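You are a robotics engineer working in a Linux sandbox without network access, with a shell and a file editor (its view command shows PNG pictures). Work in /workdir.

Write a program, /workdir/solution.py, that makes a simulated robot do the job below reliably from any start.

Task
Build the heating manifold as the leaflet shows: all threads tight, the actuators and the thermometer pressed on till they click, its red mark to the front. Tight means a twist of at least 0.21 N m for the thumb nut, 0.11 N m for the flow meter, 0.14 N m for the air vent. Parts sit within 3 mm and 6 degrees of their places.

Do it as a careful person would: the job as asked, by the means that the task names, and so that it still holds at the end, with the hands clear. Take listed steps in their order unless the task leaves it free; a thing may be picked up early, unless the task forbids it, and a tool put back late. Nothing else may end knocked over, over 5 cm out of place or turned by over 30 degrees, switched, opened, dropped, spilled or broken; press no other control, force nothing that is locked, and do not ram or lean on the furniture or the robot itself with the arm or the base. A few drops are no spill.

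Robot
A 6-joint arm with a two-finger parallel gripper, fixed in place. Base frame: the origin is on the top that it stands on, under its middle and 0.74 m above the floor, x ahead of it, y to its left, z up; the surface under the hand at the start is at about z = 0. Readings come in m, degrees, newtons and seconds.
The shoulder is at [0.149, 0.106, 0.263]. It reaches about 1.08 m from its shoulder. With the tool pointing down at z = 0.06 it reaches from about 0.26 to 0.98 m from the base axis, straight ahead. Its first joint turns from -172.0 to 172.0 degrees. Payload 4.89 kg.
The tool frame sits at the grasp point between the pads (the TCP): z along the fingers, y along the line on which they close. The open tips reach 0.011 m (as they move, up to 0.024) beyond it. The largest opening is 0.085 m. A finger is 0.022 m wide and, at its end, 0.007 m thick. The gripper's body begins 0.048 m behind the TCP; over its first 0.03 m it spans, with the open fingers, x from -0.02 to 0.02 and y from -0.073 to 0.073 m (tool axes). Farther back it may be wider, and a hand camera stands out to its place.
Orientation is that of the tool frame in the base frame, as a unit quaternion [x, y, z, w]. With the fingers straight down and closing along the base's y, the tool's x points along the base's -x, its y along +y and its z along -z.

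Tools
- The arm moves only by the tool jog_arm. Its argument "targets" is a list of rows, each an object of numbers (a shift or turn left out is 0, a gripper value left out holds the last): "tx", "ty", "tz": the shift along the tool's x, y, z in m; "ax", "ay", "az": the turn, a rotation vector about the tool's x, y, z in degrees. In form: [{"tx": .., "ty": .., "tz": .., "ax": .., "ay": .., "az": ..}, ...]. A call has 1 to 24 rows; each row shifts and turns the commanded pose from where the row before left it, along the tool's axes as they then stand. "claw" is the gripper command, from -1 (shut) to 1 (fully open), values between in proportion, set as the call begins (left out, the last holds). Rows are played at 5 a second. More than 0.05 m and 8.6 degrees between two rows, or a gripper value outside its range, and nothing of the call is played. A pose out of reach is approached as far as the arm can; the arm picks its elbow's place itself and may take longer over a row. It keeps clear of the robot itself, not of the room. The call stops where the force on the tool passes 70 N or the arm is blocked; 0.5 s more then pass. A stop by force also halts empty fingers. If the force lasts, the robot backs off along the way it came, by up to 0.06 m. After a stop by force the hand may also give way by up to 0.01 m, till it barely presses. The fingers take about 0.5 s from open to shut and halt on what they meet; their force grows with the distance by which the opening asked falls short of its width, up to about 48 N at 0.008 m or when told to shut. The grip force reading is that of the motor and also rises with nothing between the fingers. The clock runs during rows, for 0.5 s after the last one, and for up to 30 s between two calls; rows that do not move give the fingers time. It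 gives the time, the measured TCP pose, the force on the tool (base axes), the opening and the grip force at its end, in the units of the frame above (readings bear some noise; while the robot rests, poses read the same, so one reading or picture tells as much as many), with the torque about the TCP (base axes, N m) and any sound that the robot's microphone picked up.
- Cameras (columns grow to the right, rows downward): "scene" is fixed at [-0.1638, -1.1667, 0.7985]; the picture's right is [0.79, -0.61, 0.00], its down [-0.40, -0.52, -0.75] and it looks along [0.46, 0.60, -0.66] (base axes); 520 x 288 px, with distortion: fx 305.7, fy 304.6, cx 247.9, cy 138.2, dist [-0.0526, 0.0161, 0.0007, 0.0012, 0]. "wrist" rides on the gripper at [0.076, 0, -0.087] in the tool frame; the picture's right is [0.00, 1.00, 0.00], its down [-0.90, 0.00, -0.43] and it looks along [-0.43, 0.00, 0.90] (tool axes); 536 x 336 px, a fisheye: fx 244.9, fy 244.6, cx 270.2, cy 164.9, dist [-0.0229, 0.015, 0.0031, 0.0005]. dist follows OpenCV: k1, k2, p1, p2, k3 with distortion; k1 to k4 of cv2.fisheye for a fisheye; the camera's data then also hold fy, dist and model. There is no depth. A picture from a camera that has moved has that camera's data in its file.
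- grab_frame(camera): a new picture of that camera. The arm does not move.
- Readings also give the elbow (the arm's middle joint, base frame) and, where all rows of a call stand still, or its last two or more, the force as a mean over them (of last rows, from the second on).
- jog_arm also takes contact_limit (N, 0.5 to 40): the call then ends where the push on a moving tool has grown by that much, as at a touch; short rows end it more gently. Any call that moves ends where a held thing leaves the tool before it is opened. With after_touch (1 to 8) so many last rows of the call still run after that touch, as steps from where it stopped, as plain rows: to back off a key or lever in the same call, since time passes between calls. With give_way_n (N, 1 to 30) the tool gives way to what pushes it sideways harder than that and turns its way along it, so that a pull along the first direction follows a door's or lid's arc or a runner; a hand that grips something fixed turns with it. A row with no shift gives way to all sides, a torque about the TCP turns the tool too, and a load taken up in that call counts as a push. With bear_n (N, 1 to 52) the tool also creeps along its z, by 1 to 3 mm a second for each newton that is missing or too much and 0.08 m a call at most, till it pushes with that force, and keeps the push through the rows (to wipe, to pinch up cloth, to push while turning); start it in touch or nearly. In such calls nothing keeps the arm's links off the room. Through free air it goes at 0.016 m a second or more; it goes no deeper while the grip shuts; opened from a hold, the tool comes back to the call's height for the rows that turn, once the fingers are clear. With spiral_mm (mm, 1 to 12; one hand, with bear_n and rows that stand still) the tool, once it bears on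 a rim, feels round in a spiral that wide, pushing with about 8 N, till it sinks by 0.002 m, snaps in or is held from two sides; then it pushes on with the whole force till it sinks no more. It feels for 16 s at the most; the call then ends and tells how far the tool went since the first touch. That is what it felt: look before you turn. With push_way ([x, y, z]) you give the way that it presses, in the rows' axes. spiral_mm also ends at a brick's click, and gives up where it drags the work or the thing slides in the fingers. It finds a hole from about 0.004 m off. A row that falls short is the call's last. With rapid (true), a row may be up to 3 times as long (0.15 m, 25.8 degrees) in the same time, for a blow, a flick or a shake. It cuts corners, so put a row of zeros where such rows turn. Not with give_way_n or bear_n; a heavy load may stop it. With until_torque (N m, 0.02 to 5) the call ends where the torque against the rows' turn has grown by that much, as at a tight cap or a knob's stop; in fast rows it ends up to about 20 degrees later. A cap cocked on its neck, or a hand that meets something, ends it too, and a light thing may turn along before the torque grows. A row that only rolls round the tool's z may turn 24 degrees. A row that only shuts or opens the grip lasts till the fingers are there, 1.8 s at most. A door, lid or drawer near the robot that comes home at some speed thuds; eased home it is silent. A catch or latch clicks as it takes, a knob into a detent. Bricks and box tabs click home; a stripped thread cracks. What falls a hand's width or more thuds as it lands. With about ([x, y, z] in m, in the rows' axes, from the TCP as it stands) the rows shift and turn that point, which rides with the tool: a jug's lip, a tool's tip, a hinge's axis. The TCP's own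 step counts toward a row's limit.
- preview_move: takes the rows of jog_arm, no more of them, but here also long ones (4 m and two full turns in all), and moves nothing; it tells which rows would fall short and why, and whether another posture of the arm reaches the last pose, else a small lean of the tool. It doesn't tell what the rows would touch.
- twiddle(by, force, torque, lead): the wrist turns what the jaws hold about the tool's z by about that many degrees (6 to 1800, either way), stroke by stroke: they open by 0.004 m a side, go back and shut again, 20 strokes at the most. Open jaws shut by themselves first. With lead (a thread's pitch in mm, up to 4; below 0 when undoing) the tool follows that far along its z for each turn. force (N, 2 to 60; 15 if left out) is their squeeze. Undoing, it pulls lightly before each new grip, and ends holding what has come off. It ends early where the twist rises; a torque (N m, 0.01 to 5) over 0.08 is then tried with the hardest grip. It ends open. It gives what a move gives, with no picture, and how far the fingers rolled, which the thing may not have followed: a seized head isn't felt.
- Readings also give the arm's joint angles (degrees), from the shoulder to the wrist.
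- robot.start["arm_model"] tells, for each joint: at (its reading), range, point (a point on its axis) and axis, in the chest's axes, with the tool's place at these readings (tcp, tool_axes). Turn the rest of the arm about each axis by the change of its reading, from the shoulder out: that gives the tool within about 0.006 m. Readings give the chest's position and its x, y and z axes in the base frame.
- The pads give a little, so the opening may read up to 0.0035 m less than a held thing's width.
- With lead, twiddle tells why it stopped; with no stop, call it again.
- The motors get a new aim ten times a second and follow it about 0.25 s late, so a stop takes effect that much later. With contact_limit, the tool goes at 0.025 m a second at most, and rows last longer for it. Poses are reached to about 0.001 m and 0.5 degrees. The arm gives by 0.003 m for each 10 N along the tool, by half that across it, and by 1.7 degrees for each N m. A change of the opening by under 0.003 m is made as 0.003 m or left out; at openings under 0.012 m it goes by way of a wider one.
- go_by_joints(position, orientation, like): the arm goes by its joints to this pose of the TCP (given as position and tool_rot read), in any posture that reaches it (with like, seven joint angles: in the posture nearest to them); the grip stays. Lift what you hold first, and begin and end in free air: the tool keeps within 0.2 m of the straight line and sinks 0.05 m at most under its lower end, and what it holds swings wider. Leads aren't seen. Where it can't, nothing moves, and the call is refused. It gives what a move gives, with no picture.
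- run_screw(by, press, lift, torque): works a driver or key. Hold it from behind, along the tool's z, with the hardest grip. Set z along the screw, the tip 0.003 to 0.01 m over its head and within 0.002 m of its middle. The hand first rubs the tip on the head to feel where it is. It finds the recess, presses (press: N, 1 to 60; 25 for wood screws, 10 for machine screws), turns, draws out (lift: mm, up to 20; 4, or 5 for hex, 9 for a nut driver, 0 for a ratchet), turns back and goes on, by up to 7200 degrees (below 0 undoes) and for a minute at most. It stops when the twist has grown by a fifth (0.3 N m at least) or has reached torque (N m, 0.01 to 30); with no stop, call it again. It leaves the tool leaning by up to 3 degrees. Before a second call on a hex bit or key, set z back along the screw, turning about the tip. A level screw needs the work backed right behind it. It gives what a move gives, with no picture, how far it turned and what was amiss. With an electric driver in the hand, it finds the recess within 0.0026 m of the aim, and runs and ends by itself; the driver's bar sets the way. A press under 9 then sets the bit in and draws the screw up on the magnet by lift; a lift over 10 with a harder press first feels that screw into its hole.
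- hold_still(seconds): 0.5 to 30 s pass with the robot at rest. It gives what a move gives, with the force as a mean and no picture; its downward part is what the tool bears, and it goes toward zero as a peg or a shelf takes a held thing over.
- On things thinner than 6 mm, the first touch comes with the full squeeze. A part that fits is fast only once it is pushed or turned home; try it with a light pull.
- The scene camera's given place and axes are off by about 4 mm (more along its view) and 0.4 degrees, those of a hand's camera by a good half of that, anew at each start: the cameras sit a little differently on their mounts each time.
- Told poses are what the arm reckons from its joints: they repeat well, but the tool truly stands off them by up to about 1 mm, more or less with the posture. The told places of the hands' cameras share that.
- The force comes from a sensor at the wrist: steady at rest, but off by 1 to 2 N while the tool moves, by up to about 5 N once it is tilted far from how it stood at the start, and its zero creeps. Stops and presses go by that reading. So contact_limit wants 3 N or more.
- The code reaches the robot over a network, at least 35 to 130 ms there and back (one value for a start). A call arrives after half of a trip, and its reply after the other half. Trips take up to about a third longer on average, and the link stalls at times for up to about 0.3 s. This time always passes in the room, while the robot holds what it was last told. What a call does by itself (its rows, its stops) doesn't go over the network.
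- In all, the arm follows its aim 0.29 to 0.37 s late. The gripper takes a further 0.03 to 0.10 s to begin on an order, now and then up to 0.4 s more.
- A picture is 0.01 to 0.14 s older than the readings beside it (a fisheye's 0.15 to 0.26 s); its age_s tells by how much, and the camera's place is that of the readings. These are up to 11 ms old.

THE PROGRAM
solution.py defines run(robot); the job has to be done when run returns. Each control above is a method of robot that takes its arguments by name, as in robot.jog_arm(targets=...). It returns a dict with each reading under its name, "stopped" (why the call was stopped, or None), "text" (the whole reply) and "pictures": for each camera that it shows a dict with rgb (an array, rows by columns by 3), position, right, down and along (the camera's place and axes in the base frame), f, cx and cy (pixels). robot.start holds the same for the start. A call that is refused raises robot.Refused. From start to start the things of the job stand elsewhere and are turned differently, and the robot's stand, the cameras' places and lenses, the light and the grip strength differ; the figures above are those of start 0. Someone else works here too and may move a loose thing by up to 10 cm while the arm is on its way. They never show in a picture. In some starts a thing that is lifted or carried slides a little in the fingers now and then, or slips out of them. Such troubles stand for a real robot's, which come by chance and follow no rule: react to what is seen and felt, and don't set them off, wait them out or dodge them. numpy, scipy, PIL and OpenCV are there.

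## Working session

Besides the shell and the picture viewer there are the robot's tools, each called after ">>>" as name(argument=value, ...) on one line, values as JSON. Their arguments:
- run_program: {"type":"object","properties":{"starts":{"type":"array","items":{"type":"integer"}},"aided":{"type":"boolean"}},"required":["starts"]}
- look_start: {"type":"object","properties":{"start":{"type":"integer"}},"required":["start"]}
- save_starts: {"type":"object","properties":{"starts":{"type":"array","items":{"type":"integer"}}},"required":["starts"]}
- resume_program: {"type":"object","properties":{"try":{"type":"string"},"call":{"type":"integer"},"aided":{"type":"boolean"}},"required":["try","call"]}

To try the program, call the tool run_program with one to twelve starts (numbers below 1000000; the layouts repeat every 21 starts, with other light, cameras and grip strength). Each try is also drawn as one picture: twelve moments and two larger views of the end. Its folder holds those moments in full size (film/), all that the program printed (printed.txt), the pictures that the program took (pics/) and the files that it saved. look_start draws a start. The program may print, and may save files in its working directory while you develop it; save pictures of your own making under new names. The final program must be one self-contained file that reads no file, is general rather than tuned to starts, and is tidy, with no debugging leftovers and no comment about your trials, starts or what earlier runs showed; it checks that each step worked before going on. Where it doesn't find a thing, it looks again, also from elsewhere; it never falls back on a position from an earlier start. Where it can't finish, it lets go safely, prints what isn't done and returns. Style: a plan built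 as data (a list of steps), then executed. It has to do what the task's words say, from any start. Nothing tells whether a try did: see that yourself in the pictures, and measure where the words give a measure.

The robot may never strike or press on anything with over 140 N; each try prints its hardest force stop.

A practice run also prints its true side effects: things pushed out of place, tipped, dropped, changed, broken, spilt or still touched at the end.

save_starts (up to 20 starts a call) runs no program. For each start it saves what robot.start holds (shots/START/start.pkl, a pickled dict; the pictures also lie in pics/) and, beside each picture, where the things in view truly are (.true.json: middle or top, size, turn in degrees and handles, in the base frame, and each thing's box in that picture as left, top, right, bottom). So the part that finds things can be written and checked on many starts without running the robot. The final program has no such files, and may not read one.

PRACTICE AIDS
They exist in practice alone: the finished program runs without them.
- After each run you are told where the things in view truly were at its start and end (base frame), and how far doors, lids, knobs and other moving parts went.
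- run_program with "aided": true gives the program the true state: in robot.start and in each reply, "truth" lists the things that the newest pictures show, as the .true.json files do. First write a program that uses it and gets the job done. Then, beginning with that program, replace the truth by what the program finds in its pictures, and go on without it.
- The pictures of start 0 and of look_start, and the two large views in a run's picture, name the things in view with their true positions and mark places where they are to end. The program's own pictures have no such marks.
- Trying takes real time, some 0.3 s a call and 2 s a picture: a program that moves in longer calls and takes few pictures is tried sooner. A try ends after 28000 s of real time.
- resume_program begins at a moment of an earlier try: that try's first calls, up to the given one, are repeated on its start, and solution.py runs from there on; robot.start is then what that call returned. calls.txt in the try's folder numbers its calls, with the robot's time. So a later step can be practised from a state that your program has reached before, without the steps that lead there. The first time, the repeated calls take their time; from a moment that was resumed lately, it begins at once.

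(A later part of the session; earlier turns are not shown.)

```bash
cd /workdir; cat src/35_bench.py
```

```text
# ---------------------------------------------------------------- what lies where

SURE, LIKELY = 0.7, 0.55
ALL_FREE = (3, 3, 1.5, 6, 6, 6)


class Thing:
    """A part at the pose T. score tells how well the pictures bore that out."""

    def __init__(self, kind, T, score=1.0):
        self.kind, self.T, self.score = kind, T, score
        self.seated = self.fitted = False

    @property
    def middle(self):
        return apply(self.T, self.kind.middle)

    @property
    def tilt(self):
        return angle_between(self.T[:3, 2], Z)


def leeway(kind):
    """The bars mirror what is around them, which lowers their scores."""
    return 0.08 * (kind in BARS)


def both_ways(kind, places):
    return places + [place @ flat(0, 0, 0, 180) for place in places if kind.symmetry == 360]


def examine(method, views, kind, place, others):
    """The score and pose that a method of Bench finds for a part near place."""
    sighting = Sighting(views, kind, place @ pose(-kind.middle), others)
    return method(sighting, place) if sighting.views else (0.0, place)


def find_plate(views):
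    """The bare plate's pose on the table, or None."""
    chart = Chart(views, [unexplained(view, ROBOT_STAND) for view in views], np.eye(4), ((-300, 1100), (-1100, 1100)), 25, 8)
    best = (0.43, None)
    for place in chart.best(chart.shapes(PLATE), 5, 80, 80):
        place = shifted(place, -Z * chart.height)
        sighting = Sighting(views, PLATE, place, Crowd(ROBOT_STAND))
        for T in both_ways(PLATE, [sighting.sweep(place, 36)]):
            T = sighting.fit(T, (3, 3, 0, 0, 0, 2), (3, 2))
            best = max(best, (sighting.score_by_edges(T), T), key=lambda pair: pair[0])
    return best[1]


class Bench:
    """The kit, and the parts that have been found on and around it."""

    def __init__(self, kit):
        self.kit = kit
        self.plate, self.manifold = Thing(PLATE, kit), PLATE
        self.built, self.things, self.barred = [self.plate], [], []
        self.move_manifold(np.eye(4))

    def mark_fitted(self, thing):
        thing.fitted = True
        self.built.append(thing)
        self.manifold = Kind("manifold", self.manifold.solids + placed(thing.kind.solids, inverse(self.plate.T) @ thing.T), GREY, None, 360)
        self.move_manifold(np.eye(4))

    def move_manifold(self, change):
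        change = flat(change[0, 3], change[1, 3], 0, heading(change[:3, 0]))
        for thing in self.built:
            thing.T = change @ thing.T
        self.supports = Crowd(placed([BOARD, RACK] + CRADLES, self.kit) + placed(self.manifold.solids, self.plate.T))

    def track_manifold(self, view, host, held):
        """Corrects the manifold's pose, by all that shows of it and then by one part of it. Tells whether it showed well."""
        def sighting(kind, T, without):
            return Sighting([view], kind, T, Crowd(self.crowd(without + [held], floor=False).solids + placed(held.kind.solids, held.T)))

        whole = sighting(self.manifold, self.plate.T, self.built)
        starts = whole.likeliest(self.plate.T, lattice((-6, 6), (-6, 6), (0, 0)), 2) + [self.plate.T]
        T = max((whole.fit(start, (1.5, 1.5, 0, 0, 0, 0.5), (3, 2)) for start in starts), key=whole.edge_match)
        self.move_manifold(T @ inverse(self.plate.T))
        self.move_manifold(sighting(host.kind, host.T, [host]).fit(host.T, (0.5, 0.5, 0, 0, 0, 0.1), (2,)) @ inverse(host.T))
        return whole.edge_match(T) > 0.4

    def relocate_manifold(self, views):
        """Looks for the manifold up to a hand's width from where it was."""
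        sighting = Sighting(views, self.manifold, self.plate.T, Crowd(ROBOT_STAND), most=1)
        T = sighting.sweep(self.plate.T, 105)
        if sighting.edge_match(T) > 0.45:
            self.move_manifold(T @ inverse(self.plate.T))

    def allows(self, T):
        """Whether the arm reaches a tool pose, and has not failed to get to one much like it."""
        return reachable(T) and not any(alike(shifted(T, Z * (B - T)[2, 3]), B, 20, 14) for B in self.barred)

    def crowd(self, without=(), floor=True):
        solids = ROBOT_STAND + placed([LEAFLET, RACK] + CRADLES + FLOOR * floor, self.kit)
        for thing in [self.plate] + self.things:
            if thing not in without:
                solids = solids + placed(thing.kind.solids, thing.T)
        return Crowd(solids)

    def loose(self, kind):
        """The parts of a kind that are still to be fitted: first those on the manifold, then the most upright."""
        things = [thing for thing in self.things if thing.kind is kind and not thing.fitted]
        return sorted(things, key=lambda thing: (not thing.seated, thing.middle[2] < 70, thing.tilt // 5))

    def missing(self, wanted):
        return Counter(wanted) - Counter(thing.kind for thing in self.things)

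    def ground(self, points):
        """The height of what lies under each point of a part."""
        return self.supports.tops(points, max(points[:, 2].mean() + 8, RACK.high[2] + 1))

    def free_spots(self, radius, crowd):
        """Frames over level places with room for a part and the hand, the best first."""
        spots = apply(self.kit, np.mgrid[-300:260:25, -500:510:25, 0:1].reshape(3, -1).T)
        heights = np.array([self.supports.tops(spots + turn(Z * a) @ X * (radius + 15), 30) for a in range(0, 360, 30)])
        spots[:, 2] = heights[0]
        room = np.minimum(crowd.room(spots + Z * 10) - radius, 70)
        costs = 0.1 * np.abs(np.linalg.norm((spots - SHOULDER)[:, :2], axis=1) - 480) + 0.08 * np.linalg.norm(spots - self.kit[:3, 3], axis=1) - room
        good = (np.ptp(heights, axis=0) == 0) & (room > 20)
        return [pose(spot + Z * 15) for spot in spots[good][np.argsort(costs[good])] if Posture(spot + Z * 30, -Z).strain == 0]

    def free_berths(self, crowd):
        """Frames over the empty cradles and the plate's empty slots, with x along them."""
        frames = [self.kit @ pose(berth + Z * 15) for berth in BERTHS] + [self.plate.T @ flat(x, 0, 70, 90) for x in (45, -45)]
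        return [frame for frame in frames if crowd.room(frame[None, :3, 3]) > 20]

    def in_cradle(self, T):
        """Whether a bar at T is upright and lies along one of the cradles."""
        T = inverse(self.kit) @ T
        return T[2, 2] > 0.99 and abs(T[0, 0]) > 0.98 and np.abs(BERTHS[:, 1] - T[1, 3]).min() < 27

    def resting(self, kind, T):
        """T, raised or lowered till the part stands on what is under it, in the rack or in its cradle."""
        x, y = apply(inverse(self.kit), T[:3, 3])[:2]
        if T[2, 2] > 0.99 and kind.in_rack and RACK.distance(np.array([x, y, 20])) < 0:
            return shifted(T, Z * (kind.in_rack - T[2, 3]))
        if kind in BARS and self.in_cradle(T):
            return shifted(T, Z * (CRADLE_TOP - T[2, 3]))
        points = apply(T, kind.skin)
        return shifted(T, Z * np.max(self.ground(points) - points[:, 2]))

    def righted(self, kind, T):
        """Where a part that was let go at a tilt comes to stand."""
        points = apply(T, kind.skin)
        foot = points[points[:, 2] < points[:, 2].min() + 0.5].mean(0)
        return self.resting(kind, pose(foot, swing(T[:3, 2], Z)) @ shifted(T, -foot))

    def _laid(self, sighting, R, point):
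        """The part turned by R and resting with its middle on the line of sight through a point."""
        kind, eye = sighting.kind, sighting.views[0].eye
        for _ in range(2):
            T = self.resting(kind, pose(point - R @ kind.middle, R))
            point = eye + (point - eye) * (apply(T, kind.middle)[2] - eye[2]) / (point[2] - eye[2])
        return pose(point - R @ kind.middle, R)

    def _oddness(self, kind, T, others):
        """How much speaks against a part resting at T, other than upright."""
        points, tilt = apply(T, kind.skin), angle_between(T[:3, 2], Z)
        if min(tilt, 180 - tilt) < (3 if kind.long else 12):
            return 0.15
        heights, out = points[:, 2] - self.ground(points), points - apply(T, kind.middle)
        feet = out[heights < heights.min() + 2] @ unit(T[:3, 2] * (1, 1, 0))
        propped = np.ptp(self.ground(points + 5 * unit(out))) > 0 or others.clearance(points, 3) < 3
        steady = propped or feet.min() < 3 and feet.max() > -3
        rolled_over = kind.long * abs(T[2, 1] * T[2, 2])
        return 0.012 * np.clip(abs(heights.min()) - 1.2, 0, 6) + 0.1 * (not steady) + 0.15 * rolled_over

    def upright(self, sighting, place, least=0.5):
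        """The score and pose of a part that stands upright with its middle showing near place."""
        kind, R, spin = sighting.kind, place[:3, :3] @ turn(Y * 180 * (place[2, 2] < 0)), 5 * sighting.kind.long
        match, T = sighting.align(self._laid(sighting, swing(R[:, 2], Z) @ R, place[:3, 3]), 16)
        if match < least:
            return 0.0, T
        T = sighting.fit(self.resting(kind, T), (6, 6, 0, 0, 0, spin), (5, 3))
        T = sighting.settle(self.resting(kind, T), (3, 3, 0, 0, 0, spin), 9)
        T = sighting.fit(self.resting(kind, T), (3, 3, 0, 0, 0, spin), (2.5,))
        in_rack = kind.in_rack and abs(T[2, 3] - kind.in_rack) < 0.1
        return sighting.score(T) + (0.08 if in_rack else 0.02), T

    def any_way(self, sighting, place):
        """As upright, for a part that may also be tilted, upside down, turned as place is or, if it is small, lie any way up."""
        kind, (score, level) = sighting.kind, self.upright(sighting, place, 0.25)
        found, point = [(score, level)], place[:3, 3]
        if score <= 0.48 * kind.long:
            return score, level
        if not kind.reversible:
            T = sighting.align(self._laid(sighting, level[:3, :3] @ turn(Y * 180), point), 12)[1]
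            T = sighting.settle(self.resting(kind, T), (3, 3, 0, 0, 0, 5), 6) if kind.long else T
            T = sighting.fit(self.resting(kind, T), (5, 5, 0, 0, 0, 5 * kind.long), (2.5,) if kind.long else (5, 3, 2.5))
            found.append((sighting.score(T), T))
        if kind.long:
            turns = [level[:3, :3] @ turn(v * side) for v in (Y * 6, Y * 14, X * 15, X * 35) for side in (-1, 1)]
        else:
            turns = [turn(Z * a) @ turn(Y * tilt) for tilt in np.arange(22.5, 91 if kind.reversible else 160, 22.5)
                     for a in spread(0, 360, 30 / math.sin(math.radians(tilt)))]
        point = (point + apply(level, kind.middle)) / 2
        rough = sorted((sighting.align(self._laid(sighting, R, point), 10) for R in turns), key=lambda pair: -pair[0])
        for T in [level, place @ pose(-kind.middle)] + [T for match, T in rough[:4 if kind.long else 6] if match > 0.45]:
            T = sighting.fit(T, ALL_FREE, (5, 3, 2))
            laid = sighting.likeliest(self._laid(sighting, T[:3, :3], apply(T, kind.middle)), lattice((-4, 4), (-4, 4), (0, 0)), 1)[0]
            for T in (sighting.fit(T, ALL_FREE, (3, 2)), sighting.fit(laid, (3, 3, 0.3, 6, 6, 6), (3, 2))):
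                found.append((sighting.score(T) - self._oddness(kind, T, sighting.others), T))
        score, T = max(found, key=lambda pair: pair[0])
        return score, T @ pose(2 * kind.middle, turn(Y * 180)) if kind.reversible and T[2, 2] < 0 else T

    def cradled(self, sighting, place):
        """As upright, for a bar in a cradle."""
        score, T = self.upright(sighting, place, 0.25) if self.in_cradle(place) else (0.0, place)
        return score * self.in_cradle(T), T

    def tumbled(self, sighting, place):
        """As upright, for a bar that may lie on any of its sides, perhaps propped up.

        The nearest view gives the line that it lies on, the others its height; then it is tried all ways round on that line."""
        kind, R, point = sighting.kind, turn(Z * heading(place[:3, 0])), place[:3, 3]
        nearest, axis = Sighting(sighting.views, kind, place, sighting.others, most=1), pose(Z * BAR_HEIGHT / 2)
        starts, beside = [place @ pose(-kind.middle)], lattice((-2, 2), (-16, 16), (0, 0)) * (20, 1.5, 0) @ R.T
        for roll in range(0, 180, 30):
            rests = (self._laid(sighting, R @ turn(Y * pitch) @ turn(X * roll), point) for pitch in range(-16, 17, 4))
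            T = min(rests, key=lambda T: apply(T, kind.middle)[2])
            starts += [nearest.likeliest(nudged(T, np.r_[0, 0, 0, Z * yaw]), beside, 1)[0] for yaw in range(-12, 13, 2)]

        def slid(T, depth):
            shifts = lattice((-20, 20), (-depth, depth))[:, None] @ np.array([3 * T[:3, 0], 4 * unit(point - nearest.views[0].eye)])
            return sighting.fit(sighting.likeliest(T, shifts[:, 0], 1)[0], (3, 3, 3, 6, 6, 6), (6, 4, 2))

        T = max((slid(T, 9 * (len(sighting.views) > 1)) for T in sorted(starts, key=nearest.edge_match)[-6:]), key=sighting.edge_match)
        alikes = (T @ axis @ pose(R=turn(Z * yaw) @ turn(X * roll)) @ inverse(axis) for yaw in (0, 180) for roll in range(0, 360, 30))
        T = max((slid(T, 0) for T in alikes), key=sighting.score_by_edges)
        return sighting.score_by_edges(T), T

    def sits(self, thing, places, views, enough):
        """Whether the views show a part at one of some places on the manifold. If so, it is noted there."""
        sighting = Sighting(views, thing.kind, places[0], self.crowd(without=[thing], floor=False))
        fits = [sighting.fit(T, (1.5, 1.5, 0, 0, 0, thing.kind.long), reaches) for T in places for reaches in ((4, 2.5), (7, 4, 2.5))]
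        T = max(fits, key=sighting.score)
        thing.score = sighting.score(T)
        thing.seated = thing.score > enough - leeway(thing.kind)
        if thing.seated:
            thing.T = T
        return thing.seated

    def newcomer(self, kind, changes):
        """The point at which a view of changes shows something new of a part's colour, in a list that may be empty."""
        points = []
        for view in changes:
            _, most, _, pixel = cv2.minMaxLoc(cv2.GaussianBlur(view.paints[..., kind.paint] * view.usable, (0, 0), 8))
            rays = view.rays([pixel])
            depth = first_hit(self.crowd().solids, view.eye, rays)[0][0]
            points += [view.eye + depth * rays[0]] * bool(most > 0.25 and depth < 600)
        return points

    def is_bare(self, thing, T, changes):
        """Whether a view of changes shows that nothing has come to where the part would be at T."""
        sighting = Sighting(changes, thing.kind, T, self.crowd(without=[thing], floor=False))
        return bool(sighting.views) and sighting.alike_share(T) > 0.55

    def refresh(self, thing, views):
        """Fits a loose part anew. False if the views don't show it there."""
        kind, others = thing.kind, self.crowd(without=[thing], floor=False)
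        if thing.seated:
            there = self.sits(thing, [thing.T], views, LIKELY - 0.1)
        else:
            method = self.any_way if kind not in BARS else self.cradled if self.in_cradle(thing.T) else self.tumbled
            thing.score, T = examine(method, views, kind, thing.T @ pose(kind.middle), others)
            there = thing.score > (LIKELY - 0.1 - leeway(kind) if np.linalg.norm(apply(T, kind.middle) - thing.middle) < 4 else LIKELY)
            thing.T = T if there else thing.T
        if there and kind in BARS and thing.tilt < 20:
            thing.T = Sighting(views, kind, thing.T, others).right_way_round(thing.T)
        if there and kind is THERMOMETER:
            thing.T = next((T for T in (toward_mark(view, thing.T) for view in views[::-1]) if T is not None), thing.T)
        return there

    def search(self, views, wanted, extent=((-425, 357), (-605, 625))):
        """Adds the parts that the views show, up to the wanted number of each kind. Tells whether there were any."""
        small, found, known = [kind for kind in wanted if not kind.long], [], len(self.things)
        for kinds, method, enough, levels in ((BARS, self.cradled, LIKELY, (70,)), (BARS, self.tumbled, LIKELY, (70, 35)),
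                                              ((STRAP,), self.any_way, LIKELY, (20,)),
                                              (small, self.upright, SURE, (8, 20, 45)), (small, self.any_way, LIKELY, (8, 20, 45))):
            missing = self.missing(wanted)
            kinds = [kind for kind in kinds if missing[kind]]
            if not kinds or not views:
                continue
            others, doubtful, found = self.crowd(floor=False), found, []
            weights = [unexplained(view, others.solids, view.looks_on(TABLE, self.kit)) for view in views]
            levels += (70, 95) * any(view.of_changes for view in views)
            charts = [Chart(views, weights, self.kit, extent, z, 4, crisp=not kinds[0].long) for z in dict.fromkeys(levels)]
            for kind in kinds:
                if kind.long:
                    places = sum((chart.best(chart.shapes(kind), missing[kind] + 2, kind.radius) for chart in charts), [])
                    places = places if method == self.tumbled else both_ways(kind, places)
                else:
                    count = sum(missing[other] for other in kinds if other.paint == kind.paint) + (14 if method == self.upright else 7)
                    places = charts[0].best(np.vstack([chart.spots(kind.paint) for chart in charts]), count)
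                places += [T @ pose(kind.middle) for score, T, other in doubtful
                           if other is kind and score > LIKELY - leeway(kind) and self._has_room(kind, T)][:missing[kind]]
                found += [examine(method, views, kind, place, others) + (kind,) for place in places]
            found.sort(key=lambda entry: -entry[0])
            for score, T, kind in found:
                if score > enough - leeway(kind) and self.missing(wanted)[kind] and self._has_room(kind, T):
                    self.things.append(Thing(kind, T, score))
        return len(self.things) > known

    def _has_room(self, kind, T):
        """Whether a part at T would be clear of those already known. A ring may hang over a fitted part."""
        core = apply(T, kind.middle + 0.6 * (kind.skin - kind.middle))
        for thing in self.things:
            crowd = Crowd(placed(thing.kind.solids, thing.T))
            hangs = kind in RINGS and thing.fitted and thing.kind is not kind and crowd.clearance(apply(T, kind.skin), 0) > -3
            if not hangs and crowd.clearance(core, 1) < 0:
                return False
        return Crowd(placed(PLATE.solids, self.plate.T)).clearance(core, 1) > -2
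```

```bash
cd /workdir; cat src/40_arm.py src/50_planning.py
```

```text
# ---------------------------------------------------------------- the arm

SHOULDER = np.array([60.0, 0.0, 263.0])
SIDE_STEP, WRIST_STEP, HAND_LENGTH = 134.0, 100.0, 242.0
SPAN = (168.0, 806.0)
MAX_ROLL = 160.0
PATIENCE = 3600.0


class Posture:
    """How the arm stands when its TCP is at p and the fingers point along way."""

    def __init__(self, p, way):
        wrist = p - HAND_LENGTH * way - SHOULDER
        first = math.atan2(wrist[1], wrist[0]) - math.asin(min(1.0, SIDE_STEP / math.hypot(wrist[0], wrist[1])))
        out, left = np.array([math.cos(first), math.sin(first), 0]), np.array([-math.sin(first), math.cos(first), 0])
        step = unit(np.array([-way[2] * left[1], way[2] * left[0], way[0] * left[1] - way[1] * left[0]]))
        joint = wrist - WRIST_STEP * step
        self.zero_roll = -step
        self.links = SHOULDER + np.array([wrist, (wrist + joint) / 2, joint, joint - left * SIDE_STEP / 2, joint - left * SIDE_STEP])
        from_pole, span = math.degrees(first) + 103 + 0.02 * max(0, wrist @ out - 300), math.hypot(joint @ out, joint[2])
        self.possible = from_pole > 0 and joint @ out > 60 and SPAN[0] < span < SPAN[1]
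        self.strain = 3 * max(0, 8 - from_pole) + 0.3 * max(0, SPAN[0] + 25 - span, span + 25 - SPAN[1])


def roll_of(T):
    """The last joint's angle at a tool pose."""
    zero = Posture(T[:3, 3], T[:3, 2]).zero_roll
    return math.degrees(math.atan2(-zero @ T[:3, 1], zero @ T[:3, 0]))


def rolled(p, way, roll):
    """The tool pose at p that points along way with the last joint at roll."""
    x = turn(way * roll) @ Posture(p, way).zero_roll
    return pose(p, np.array([x, np.cross(way, x), way]).T)


def in_reach(T):
    return Posture(T[:3, 3], T[:3, 2]).possible


def strain(T):
    """A cost for poses near the arm's limits."""
    return Posture(T[:3, 3], T[:3, 2]).strain


def alike(A, B, distance, angle):
    return np.linalg.norm((A - B)[:3, 3]) < distance and np.linalg.norm(turn_of(A[:3, :3].T @ B[:3, :3])) < angle


def reachable(T):
    return in_reach(T) and abs(roll_of(T)) <= MAX_ROLL


def between(A, B, shares):
    """Poses on the straight line from A to B; the last joint turns the way that keeps it in its range."""
    first, last, tilt = roll_of(A), roll_of(B), turn_of(swing(A[:3, 2], B[:3, 2]))
    return [rolled(A[:3, 3] + s * (B - A)[:3, 3], turn(s * tilt) @ A[:3, 2], first + s * (last - first)) for s in shares]


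def glide(A, B, step=46.0, bend=8.0):
    """Poses that lead from A to B by no more than a step and a bend at a time."""
    count = max(1, math.ceil(np.linalg.norm(B[:3, 3] - A[:3, 3]) / step))
    while True:
        poses = between(A, B, np.linspace(0, 1, count + 1))
        most = max(np.linalg.norm(turn_of(a[:3, :3].T @ b[:3, :3])) for a, b in zip(poses, poses[1:]))
        if most <= bend:
            return poses[1:]
        count = math.ceil(count * most / bend)


def rows_through(start, poses):
    steps = [inverse(a) @ b for a, b in zip([start] + poses, poses)]
    return [dict(zip(("tx", "ty", "tz", "ax", "ay", "az"), np.round(np.r_[step[:3, 3] / 1000, turn_of(step[:3, :3])], 7).tolist()))
            for step in steps]


class Setback(Exception):
    """Something did not go as planned; the step may be tried anew."""


class NoWay(Setback):
    """The arm can't get to a pose."""


class Bumped(Setback):
    """The arm met something on its way."""


class Missed(Setback):
    """A part could not be taken."""


class Jammed(Setback):
    """A part does not go down onto its seat."""


class Loose(Setback):
    """A part on its seat could not be made fast."""


class OutOfTime(Exception):
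    """The job has taken far longer than it should."""


class Arm:
    """The robot's controls in mm and degrees, with the commanded pose kept track of."""

    def __init__(self, robot):
        self.robot = robot
        self.mount, self.gains = np.eye(4), np.ones(3)
        self.sounds, self.deadline = "", robot.start["clock"] + PATIENCE
        self._note(robot.start)
        self.aim = self.T

    def _note(self, reply):
        self.reply = reply
        self.T = pose(np.array(reply["position"]) * 1000, Rotation.from_quat(reply["tool_rot"]).as_matrix())
        self.opening, self.squeeze = reply["opening"] * 1000, reply["grip_force"]
        self.force = np.array(reply.get("mean force", reply["force"]), float)
        self.sounds += str(reply.get("heard", ""))
        if reply["clock"] > self.deadline:
            self.deadline = math.inf
            raise OutOfTime("the time is up")
        return reply

    def twiddle(self, **arguments):
        reply = self._note(self.robot.twiddle(**arguments))
        self.aim = self.T
        return reply

    def can_follow(self, poses):
        some = [poses[k] for k in np.unique(np.linspace(0, len(poses) - 1, 24).round().astype(int))]
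        return "fall short" not in self.robot.preview_move(targets=rows_through(self.aim, some))["text"]

    def jog(self, poses, opening=None, **options):
        """Plays a row for each pose. Returns why it stopped early, or None."""
        if opening is not None:
            options["claw"] = float(np.clip(opening / 42.5 - 1, -1, 1))
        for first in range(0, len(poses), 24):
            some = poses[first:first + 24]
            reply = self._note(self.robot.jog_arm(targets=rows_through(self.aim, some), **options))
            stopped = reply["stopped"] or ("out of reach" if "out of reach" in reply["text"] else None)
            self.aim = self.T if stopped or "bear_n" in options else some[-1]
            if stopped and "left the tool" in stopped:
                raise Setback("it slipped out of the fingers")
            if stopped:
                return stopped

    def follow(self, poses, opening=None, rest=1):
        stopped = self.jog(poses + [poses[-1]] * rest, opening)
        if stopped:
            raise Bumped("the arm " + stopped)

    def steer(self, T):
        """Goes to T from where the tool really stands."""
        self.aim = self.T
        self.follow(glide(self.aim, T, step=15))

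    def withdraw(self, T):
        """Goes straight to T; after a push, that takes a second go."""
        self.follow(glide(self.aim, T, step=15))
        if np.linalg.norm((self.T - T)[:3, 3]) > 2:
            self.steer(T)

    def feel_to(self, T, step=2.5, limit=5):
        """Moves to T till there is a touch, and tells whether there was one."""
        return bool(self.jog(glide(self.aim, T, step, 3) + [T], contact_limit=limit))

    def back_off(self, by):
        """Rises at least that far from where the tool stands."""
        self.aim, goal = self.T, self.T[2, 3] + by
        for _ in range(3):
            if self.T[2, 3] < goal:
                self.follow([shifted(self.aim, Z * (goal + 0.4 - self.T[2, 3]))])

    def advance(self, goal, way, free, beyond=0.0, point=(0, 0, 0)):
        """Feels its way along a line to goal and beyond. Returns how far short of goal it ends.

        Up to free mm before goal, it pauses to steer a point of the tool onto its line."""
        for left in free + np.array([6.5, 3.5, 1.5, 0]):
            self.aim = self.T
            touched = self.feel_to(shifted(goal, -way * left), 5)
            if touched or np.linalg.norm(np.cross(apply(goal, point) - apply(self.T, point), way)) < 0.35:
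                break
        if not touched:
            self.feel_to(shifted(self.aim, way * ((goal - self.T)[:3, 3] @ way + beyond)))
        return (goal - self.T)[:3, 3] @ way

    def roll_to(self, roll):
        """Turns the last joint alone."""
        by = roll - roll_of(self.aim)
        self.follow([self.aim @ flat(0, 0, 0, by * s) for s in np.linspace(0, 1, math.ceil(abs(by) / 23.5) + 2)[1:]])

    def swing_to(self, angle):
        """Turns the first joint alone."""
        by = angle - self.reply["joint angles"][0]
        self.follow([flat(*SHOULDER, by * s) @ pose(-SHOULDER) @ self.aim for s in np.linspace(0, 1, math.ceil(abs(by) / 2.5) + 2)[1:]], rest=0)

    def press(self, force, **options):
        """Pushes straight down with a force."""
        return self.jog([self.aim] * 5, bear_n=force, push_way=(-self.aim[2, :3]).tolist(), **options)

    def feel_round(self, width):
        """Feels for a hole in a spiral, and tells whether the held part is in one."""
        return "sank" in (self.press(10, spiral_mm=width) or "")

    def claw(self, opening):
        self.jog([self.aim] * 2, opening)

    def grips(self):
        return self.squeeze > 8

    def holds(self, width):
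        return self.grips() and -4.5 < self.opening - width < 2.5

    def look(self):
        return View(self.robot.grab_frame(camera="wrist")["pictures"]["wrist"], self.mount, self.gains, self.T, self.opening)
# ---------------------------------------------------------------- planning moves and grasps

CAMERA, SIGHT = np.array([76.0, 0, -87]), unit(np.array([-0.36, 0, 0.93]))
STAND_OFF = 45.0
REGRASP = 60.0
SKIRT = np.array([125.0, 175.0])
Grip = namedtuple("Grip", "tool width lean cost")
Grasp = namedtuple("Grasp", "tool lifted opening grip use")


@functools.lru_cache(None)
def hand_points(opening):
    solids = hand_solids(opening)
    fingers = [solid for solid in solids if solid.high[2] > -30]
    return skin_of(fingers, 5), skin_of([solid for solid in solids if solid not in fingers], 14)


class Body:
    """The hand at some opening with the wrist behind it, and the points of what it holds."""

    def __init__(self, opening, load=None):
        self.fingers, self.rest = hand_points(round(opening))
        self.load = load

    def lowest(self, T):
        return min(apply(T, points)[:, 2].min() for points in (self.fingers, self.rest, self.load) if points is not None)

    def clearance(self, T, crowd, enough):
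        groups = [(apply(T, self.fingers), 0), (apply(T, self.rest), 2), (Posture(T[:3, 3], T[:3, 2]).links, 60)]
        for points, margin in groups + ([] if self.load is None else [(apply(T, self.load), 0)]):
            enough = crowd.clearance(points, enough + margin) - margin
        return enough


def raised(T, height):
    """T lifted to a height, and moved toward or away from the robot as far as its reach demands."""
    T = shifted(T, Z * max(0, height - T[2, 3]))
    out = unit((T[:3, 3] - SHOULDER) * (1, 1, 0))
    for by in sorted(range(-200, 101, 10), key=abs):
        if in_reach(shifted(T, out * by)):
            return shifted(T, out * by)
    return T


def lengths_along(points):
    return np.cumsum(np.linalg.norm(np.diff(points, axis=0), axis=1))


def skirting(plate, start, goal):
    """Tool poses that lead from start to goal around the manifold, so that nothing is carried over the well between its bars."""
    def outside(p):
        return np.where(np.arange(2) == np.argmin(SKIRT - np.abs(p)), np.copysign(np.maximum(SKIRT, np.abs(p)), p), p)

    def crosses(p, q):
        near, far = slab(p, q - p, 1 - SKIRT, SKIRT - 1)
        return max(near.max(), 0) < min(far.min(), 1)

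    a, b = apply(inverse(plate), [start[:3, 3], goal[:3, 3]])[:, :2]
    corners = SKIRT * [(1, 1), (1, -1), (-1, -1), (-1, 1)]
    ways = ([outside(a), *some, outside(b)] for count in range(3) for some in itertools.permutations(corners, count))
    way = min((way for way in ways if not any(map(crosses, way, way[1:]))), key=lambda way: lengths_along(way)[-1])
    lengths = lengths_along([a, *way, b])
    return [rolled(apply(plate, (*p, T[2, 3])), T[:3, 2], roll_of(T)) for p, T in zip(way, between(start, goal, lengths / max(lengths[-1], 1)))]


def directly(start, goal):
    return []


def by_way_of(point, start, goal):
    return [rolled(point + Z * min(start[2, 3], goal[2, 3]), -Z, (roll_of(start) + roll_of(goal)) / 2)]


def routes(start, goal, body, crowd, detours, margin, headroom, pace):
    """Clear ways from start to goal, the lowest first: up, across and slowly down.

    Each of detours gives the poses to pass through between two raised ones."""
    def clear(a, b, need):
        return all(in_reach(T) and body.clearance(T, crowd, need + 0.1) > need for T in glide(a, b, 18, 12)[::-1])

    leaving, arriving = (min(body.clearance(T, crowd, margin + 1) - 1, margin) for T in (start, goal))
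    if np.linalg.norm((goal - start)[:2, 3]) < 40 and clear(start, goal, min(leaving, arriving)):
        yield glide(start, goal, 22)
    least = max(T[2, 3] - body.lowest(T) for T in (start, goal)) + headroom
    for detour, height in itertools.product(detours, least + np.array([0, 25, 50, 75, 100, 130, 170, 220])):
        tops = [raised(start, height), raised(goal, height)]
        tops[1:1] = detour(*tops)
        if (all(body.clearance(T, crowd, margin + 0.1) > margin for T in tops) and all(clear(a, b, margin) for a, b in zip(tops, tops[1:]))
                and clear(start, tops[0], min(leaving, 2)) and clear(tops[-1], goal, min(arriving, 2))):
            corners = [start] + tops + [goal]
            legs = [glide(a, b, 22 if b is goal else pace) + [b] for a, b in zip(corners, corners[1:]) if not np.allclose(a, b, atol=0.01)]
            yield sum(legs, [])[:-1] or [goal]


def vantages(point, distance, bearing, plumb, crowd, screens):
    """Clear tool poses that have the camera look at a point past some screens, best first.

    bearing is the side the camera should be on, and plumb how much it matters that it looks straight down."""
    out, poses, costs = unit((point - SHOULDER) * (1, 1, 0)), [], []
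    for lean, side, off, back in itertools.product((0, 15, -15, 30, -30, 45), (0, 25), range(-180, 180, 30), (0, 50, 110)):
        R = swing(-Z, turn(np.cross(out, Z) * lean + out * side) @ -Z) @ turn(Z * (bearing + off)) @ np.diag([1.0, -1, -1])
        poses.append(pose(point - R @ (CAMERA + (distance + back) * SIGHT), R))
        costs.append(abs(lean) + side + 0.4 * abs(off) + plumb * angle_between(R @ SIGHT, -Z) + back)
    hidden = first_hit(screens, point + 8 * Z, -np.array(poses)[:, :3, :3] @ SIGHT, -4.0)[1] >= 0
    ranked = [poses[k] for k in np.argsort(costs + 1000 * hidden, kind="stable")]
    return (T for T in ranked if reachable(T) and Body(60).clearance(T, crowd, 21) > 20)


@functools.lru_cache(None)
def grips_of(kind):
    """The ways to hold a part: tool poses in its frame, leaning from its axis about the line that the fingers close on."""
    width, low, high = kind.hold
    grips = []
    for lean, rise, side in itertools.product((0, 6, 12, 20, 30, 40, 50, 60, 75, 90, 105, 120, 135, 150, 180), (0, 1.5, 3, 4.5, 5.5), (-1, 1)):
        sin, cos = math.sin(math.radians(lean)), math.cos(math.radians(lean))
        way, up = np.array([sin, 0, -cos]), np.array([cos, 0, sin])
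        from_corner = 11 if kind.long else np.clip(0.4 * (high - low) / max(sin, 0.01), 4, 11)
        unheld = rise + from_corner * sin
        if lean <= 60:
            tip = Z * (low + unheld) + (11 - from_corner) * up + X * 10 * sin * kind.long
        elif lean >= 120:
            tip = Z * (high - unheld) - (11 - from_corner) * up
        else:
            tip, unheld = Z * (low + high) / 2 + way * (6 - rise), 0
        from_below = kind is STRAP and lean in (120, 180) and rise < 2
        if (from_below or lean <= 40 and high - low - rise >= 4 + 2 * sin) if kind.long else high - low - unheld >= 3:
            R = np.array([np.cross(side * Y, way), side * Y, way]).T
            x, y, z = ((kind.skin - tip) @ R).T
            widest = np.ptp(y[(np.abs(x) < 11) & (z < 0.5)])
            across = widest if widest > width + 2 else width  # the pads may meet a flange
            grips.append(Grip(pose(tip - way * tip_reach(across), R), across, lean, lean + 4 * rise + (15 if side > 0 and lean else 0)))
    if kind in BARS:
        upside_down = pose(Z * BAR_HEIGHT, turn(X * 180))
        grips += [grip._replace(tool=upside_down @ grip.tool, cost=grip.cost + 150) for grip in grips]
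    if kind is STRAP:  # to be turned over, it is held by one end
        grips = [grip._replace(tool=shifted(grip.tool, X * off), cost=grip.cost + abs(off) / 2)
                 for grip in grips for off in ((-52,) if grip.lean == 120 else (0, -12, 12, -28, 28, -45, 45))]
    else:  # lying down, it may be taken end to end; a bar from an outlet to the port over it
        for off, side, past in itertools.product((-25, 25) if kind.long else (0,), (-1, 1), (4, -2)):
            way, zs = Y if kind.long else X, kind.skin[np.abs(kind.skin[:, 0] - off) < 22, 2]
            tip = np.array([off, 0, (zs.min() + zs.max()) / 2]) + way * past
            tool = pose(tip - way * tip_reach(np.ptp(zs)), np.array([np.cross(side * Z, way), side * Z, way]).T)
            grips.append(Grip(tool, np.ptp(zs), 90, 125 - past))
    return grips


def spins(step):
    return [flat(0, 0, 0, angle) for angle in range(0, 360, step or 15)]


def plan_grasp(thing, bench, now, cost_of_use, instead_of=None, step=15):
    """The best way to take a part, or None; holds are tried step degrees apart around it.

    cost_of_use(grip) tells what it costs to go on with a hold (None: it can't be used)."""
    around = Crowd(bench.crowd(without=[thing, instead_of], floor=False).solids + placed(FLOOR, shifted(bench.kit, -Z)))
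    everything = Crowd(around.solids + placed(thing.kind.solids, thing.T))
    options, uses, best = [], {}, (np.inf, None)
    for (k, grip), spin in itertools.product(enumerate(grips_of(thing.kind)), spins(180 if thing.kind.long else step)):
        T = thing.T @ spin @ grip.tool
        if T[2, 2] < -0.45:
            key = len(options) if thing.kind.symmetry else k
            options.append((grip.cost + 0.4 * angle_between(T[:3, 2], -Z), T, grip._replace(tool=spin @ grip.tool), key))
    for cost, T, grip, key in sorted(options, key=lambda option: option[0]):
        if cost >= best[0]:
            break
        approach = [T @ pose(-Z * back) for back in (0, 12, 28, STAND_OFF)]
        if uses.get(key, 0) is None or not (reachable(T) and bench.allows(approach[-1])):
            continue
        cost += 0.02 * abs(roll_of(T) - roll_of(now)) + strain(T) + 8 * (not alike(approach[-1], now, 10, 20))
        room = Body(grip.width).clearance(T, around, 8) if cost < best[0] else 0
        for gap in (7, 4, 2.5) if room > 0.7 else ():
            space = min(Body(grip.width + 2 * gap).clearance(P, everything, 6) for P in approach)
            if space > 1.5:
                lifted = shifted(T, Z * 20)
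                if not reachable(lifted) or Body(grip.width).clearance(lifted, around, 2) < 1.5:
                    lifted, cost = approach[-1], cost + 40
                if key not in uses:
                    uses[key] = cost_of_use(grip)
                if uses[key] is not None:
                    total = cost + uses[key] + 3 * (7 - gap) + 4 * max(0, min(gap, 5) - space) + 40 * (gap < 4) + 60 * (room < 1.5)
                    best = min(best, (total, Grasp(T, lifted, grip.width + 2 * gap, grip, uses[key])), key=lambda pair: pair[0])
                break
    return best[1]


def plan_placing(thing, in_hand, width, places, lift, bench, roll):
    """The cost and the tool pose for bringing a held part straight down from lift to the best of some places, or (None, None)."""
    options, best, crowd = [], (np.inf, None), bench.crowd(without=[thing])
    for place in places:
        T = place @ inverse(in_hand)
        if T[2, 2] < -0.45 and bench.allows(T) and reachable(shifted(T, Z * lift)):
            options.append((0.03 * abs(roll_of(T) - roll) + strain(T), T))
    for cost, T in sorted(options, key=lambda option: option[0]):
        if cost >= best[0]:
            break
        space = 6
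        for height in np.linspace(0, lift, math.ceil(lift / 15) + 1):
            if space > 1.5:
                space = Body(width + 8).clearance(shifted(T, Z * height), crowd, space)
        if space > 1.5:
            best = min(best, (cost + 3 * (6 - space), T), key=lambda pair: pair[0])
    return best if best[1] is not None else (None, None)


def rests_for(kind, tool, width, most_fall=0):
    """How a part may be put down with a hold, the best first: the cost, its rotation and how far above the ground it is let go."""
    way, rests = tool[:3, 2], []
    axis = X if kind in BARS else unit(np.cross(way, Z)) if abs(way[2]) < 0.99 else tool[:3, 1]
    for tilt in kind.rests:
        for R in (turn(axis * side * tilt) for side in (-1, 1)[:1 + bool(tilt)]):
            fall = max(0, np.min(kind.skin @ R[2]) + (-10 if kind in BARS else 1.6) - Body(width + 8).lowest(pose(R=R) @ tool))
            if (R @ way)[2] < -0.47 and fall <= most_fall:
                rests.append((REGRASP + tilt + 0.3 * angle_between(R @ way, -Z) + 5 * fall, R, fall))
    return sorted(rests, key=lambda rest: rest[0])


def plan_resting(thing, in_hand, width, bench, now, cost_of_use):
    """Tool poses for putting a held part down where it can be taken with a better hold."""
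    kind, others = thing.kind, bench.crowd(without=[thing], floor=False)
    spots = bench.free_berths(others) if kind in BARS else bench.free_spots(kind.radius, others)[:40:2]
    for (_, R, fall), (k, spot) in itertools.product(rests_for(kind, inverse(in_hand), width, 6), enumerate(spots)):
        nearby = [[spot @ spin @ pose(Y * off - R @ kind.middle, R) for off in (0, -5, 5, -10, 10)] for spin in spins(180 if kind in BARS else 30)]
        places = [shifted(min((bench.resting(kind, T) for T in some), key=lambda T: round(T[2, 3])), Z * fall) for some in nearby]
        T = plan_placing(thing, in_hand, width, places, 30, bench, wrap(roll_of(now) + 100 * k))[1]
        if T is None or strain(T):
            continue
        if R[2, 2] < 0.1:
            grasp = plan_grasp(Thing(kind, shifted(T @ in_hand, -Z * fall)), bench, T, cost_of_use, thing)
            if grasp is None or grasp.use >= REGRASP + 90:
                continue
        yield T
```

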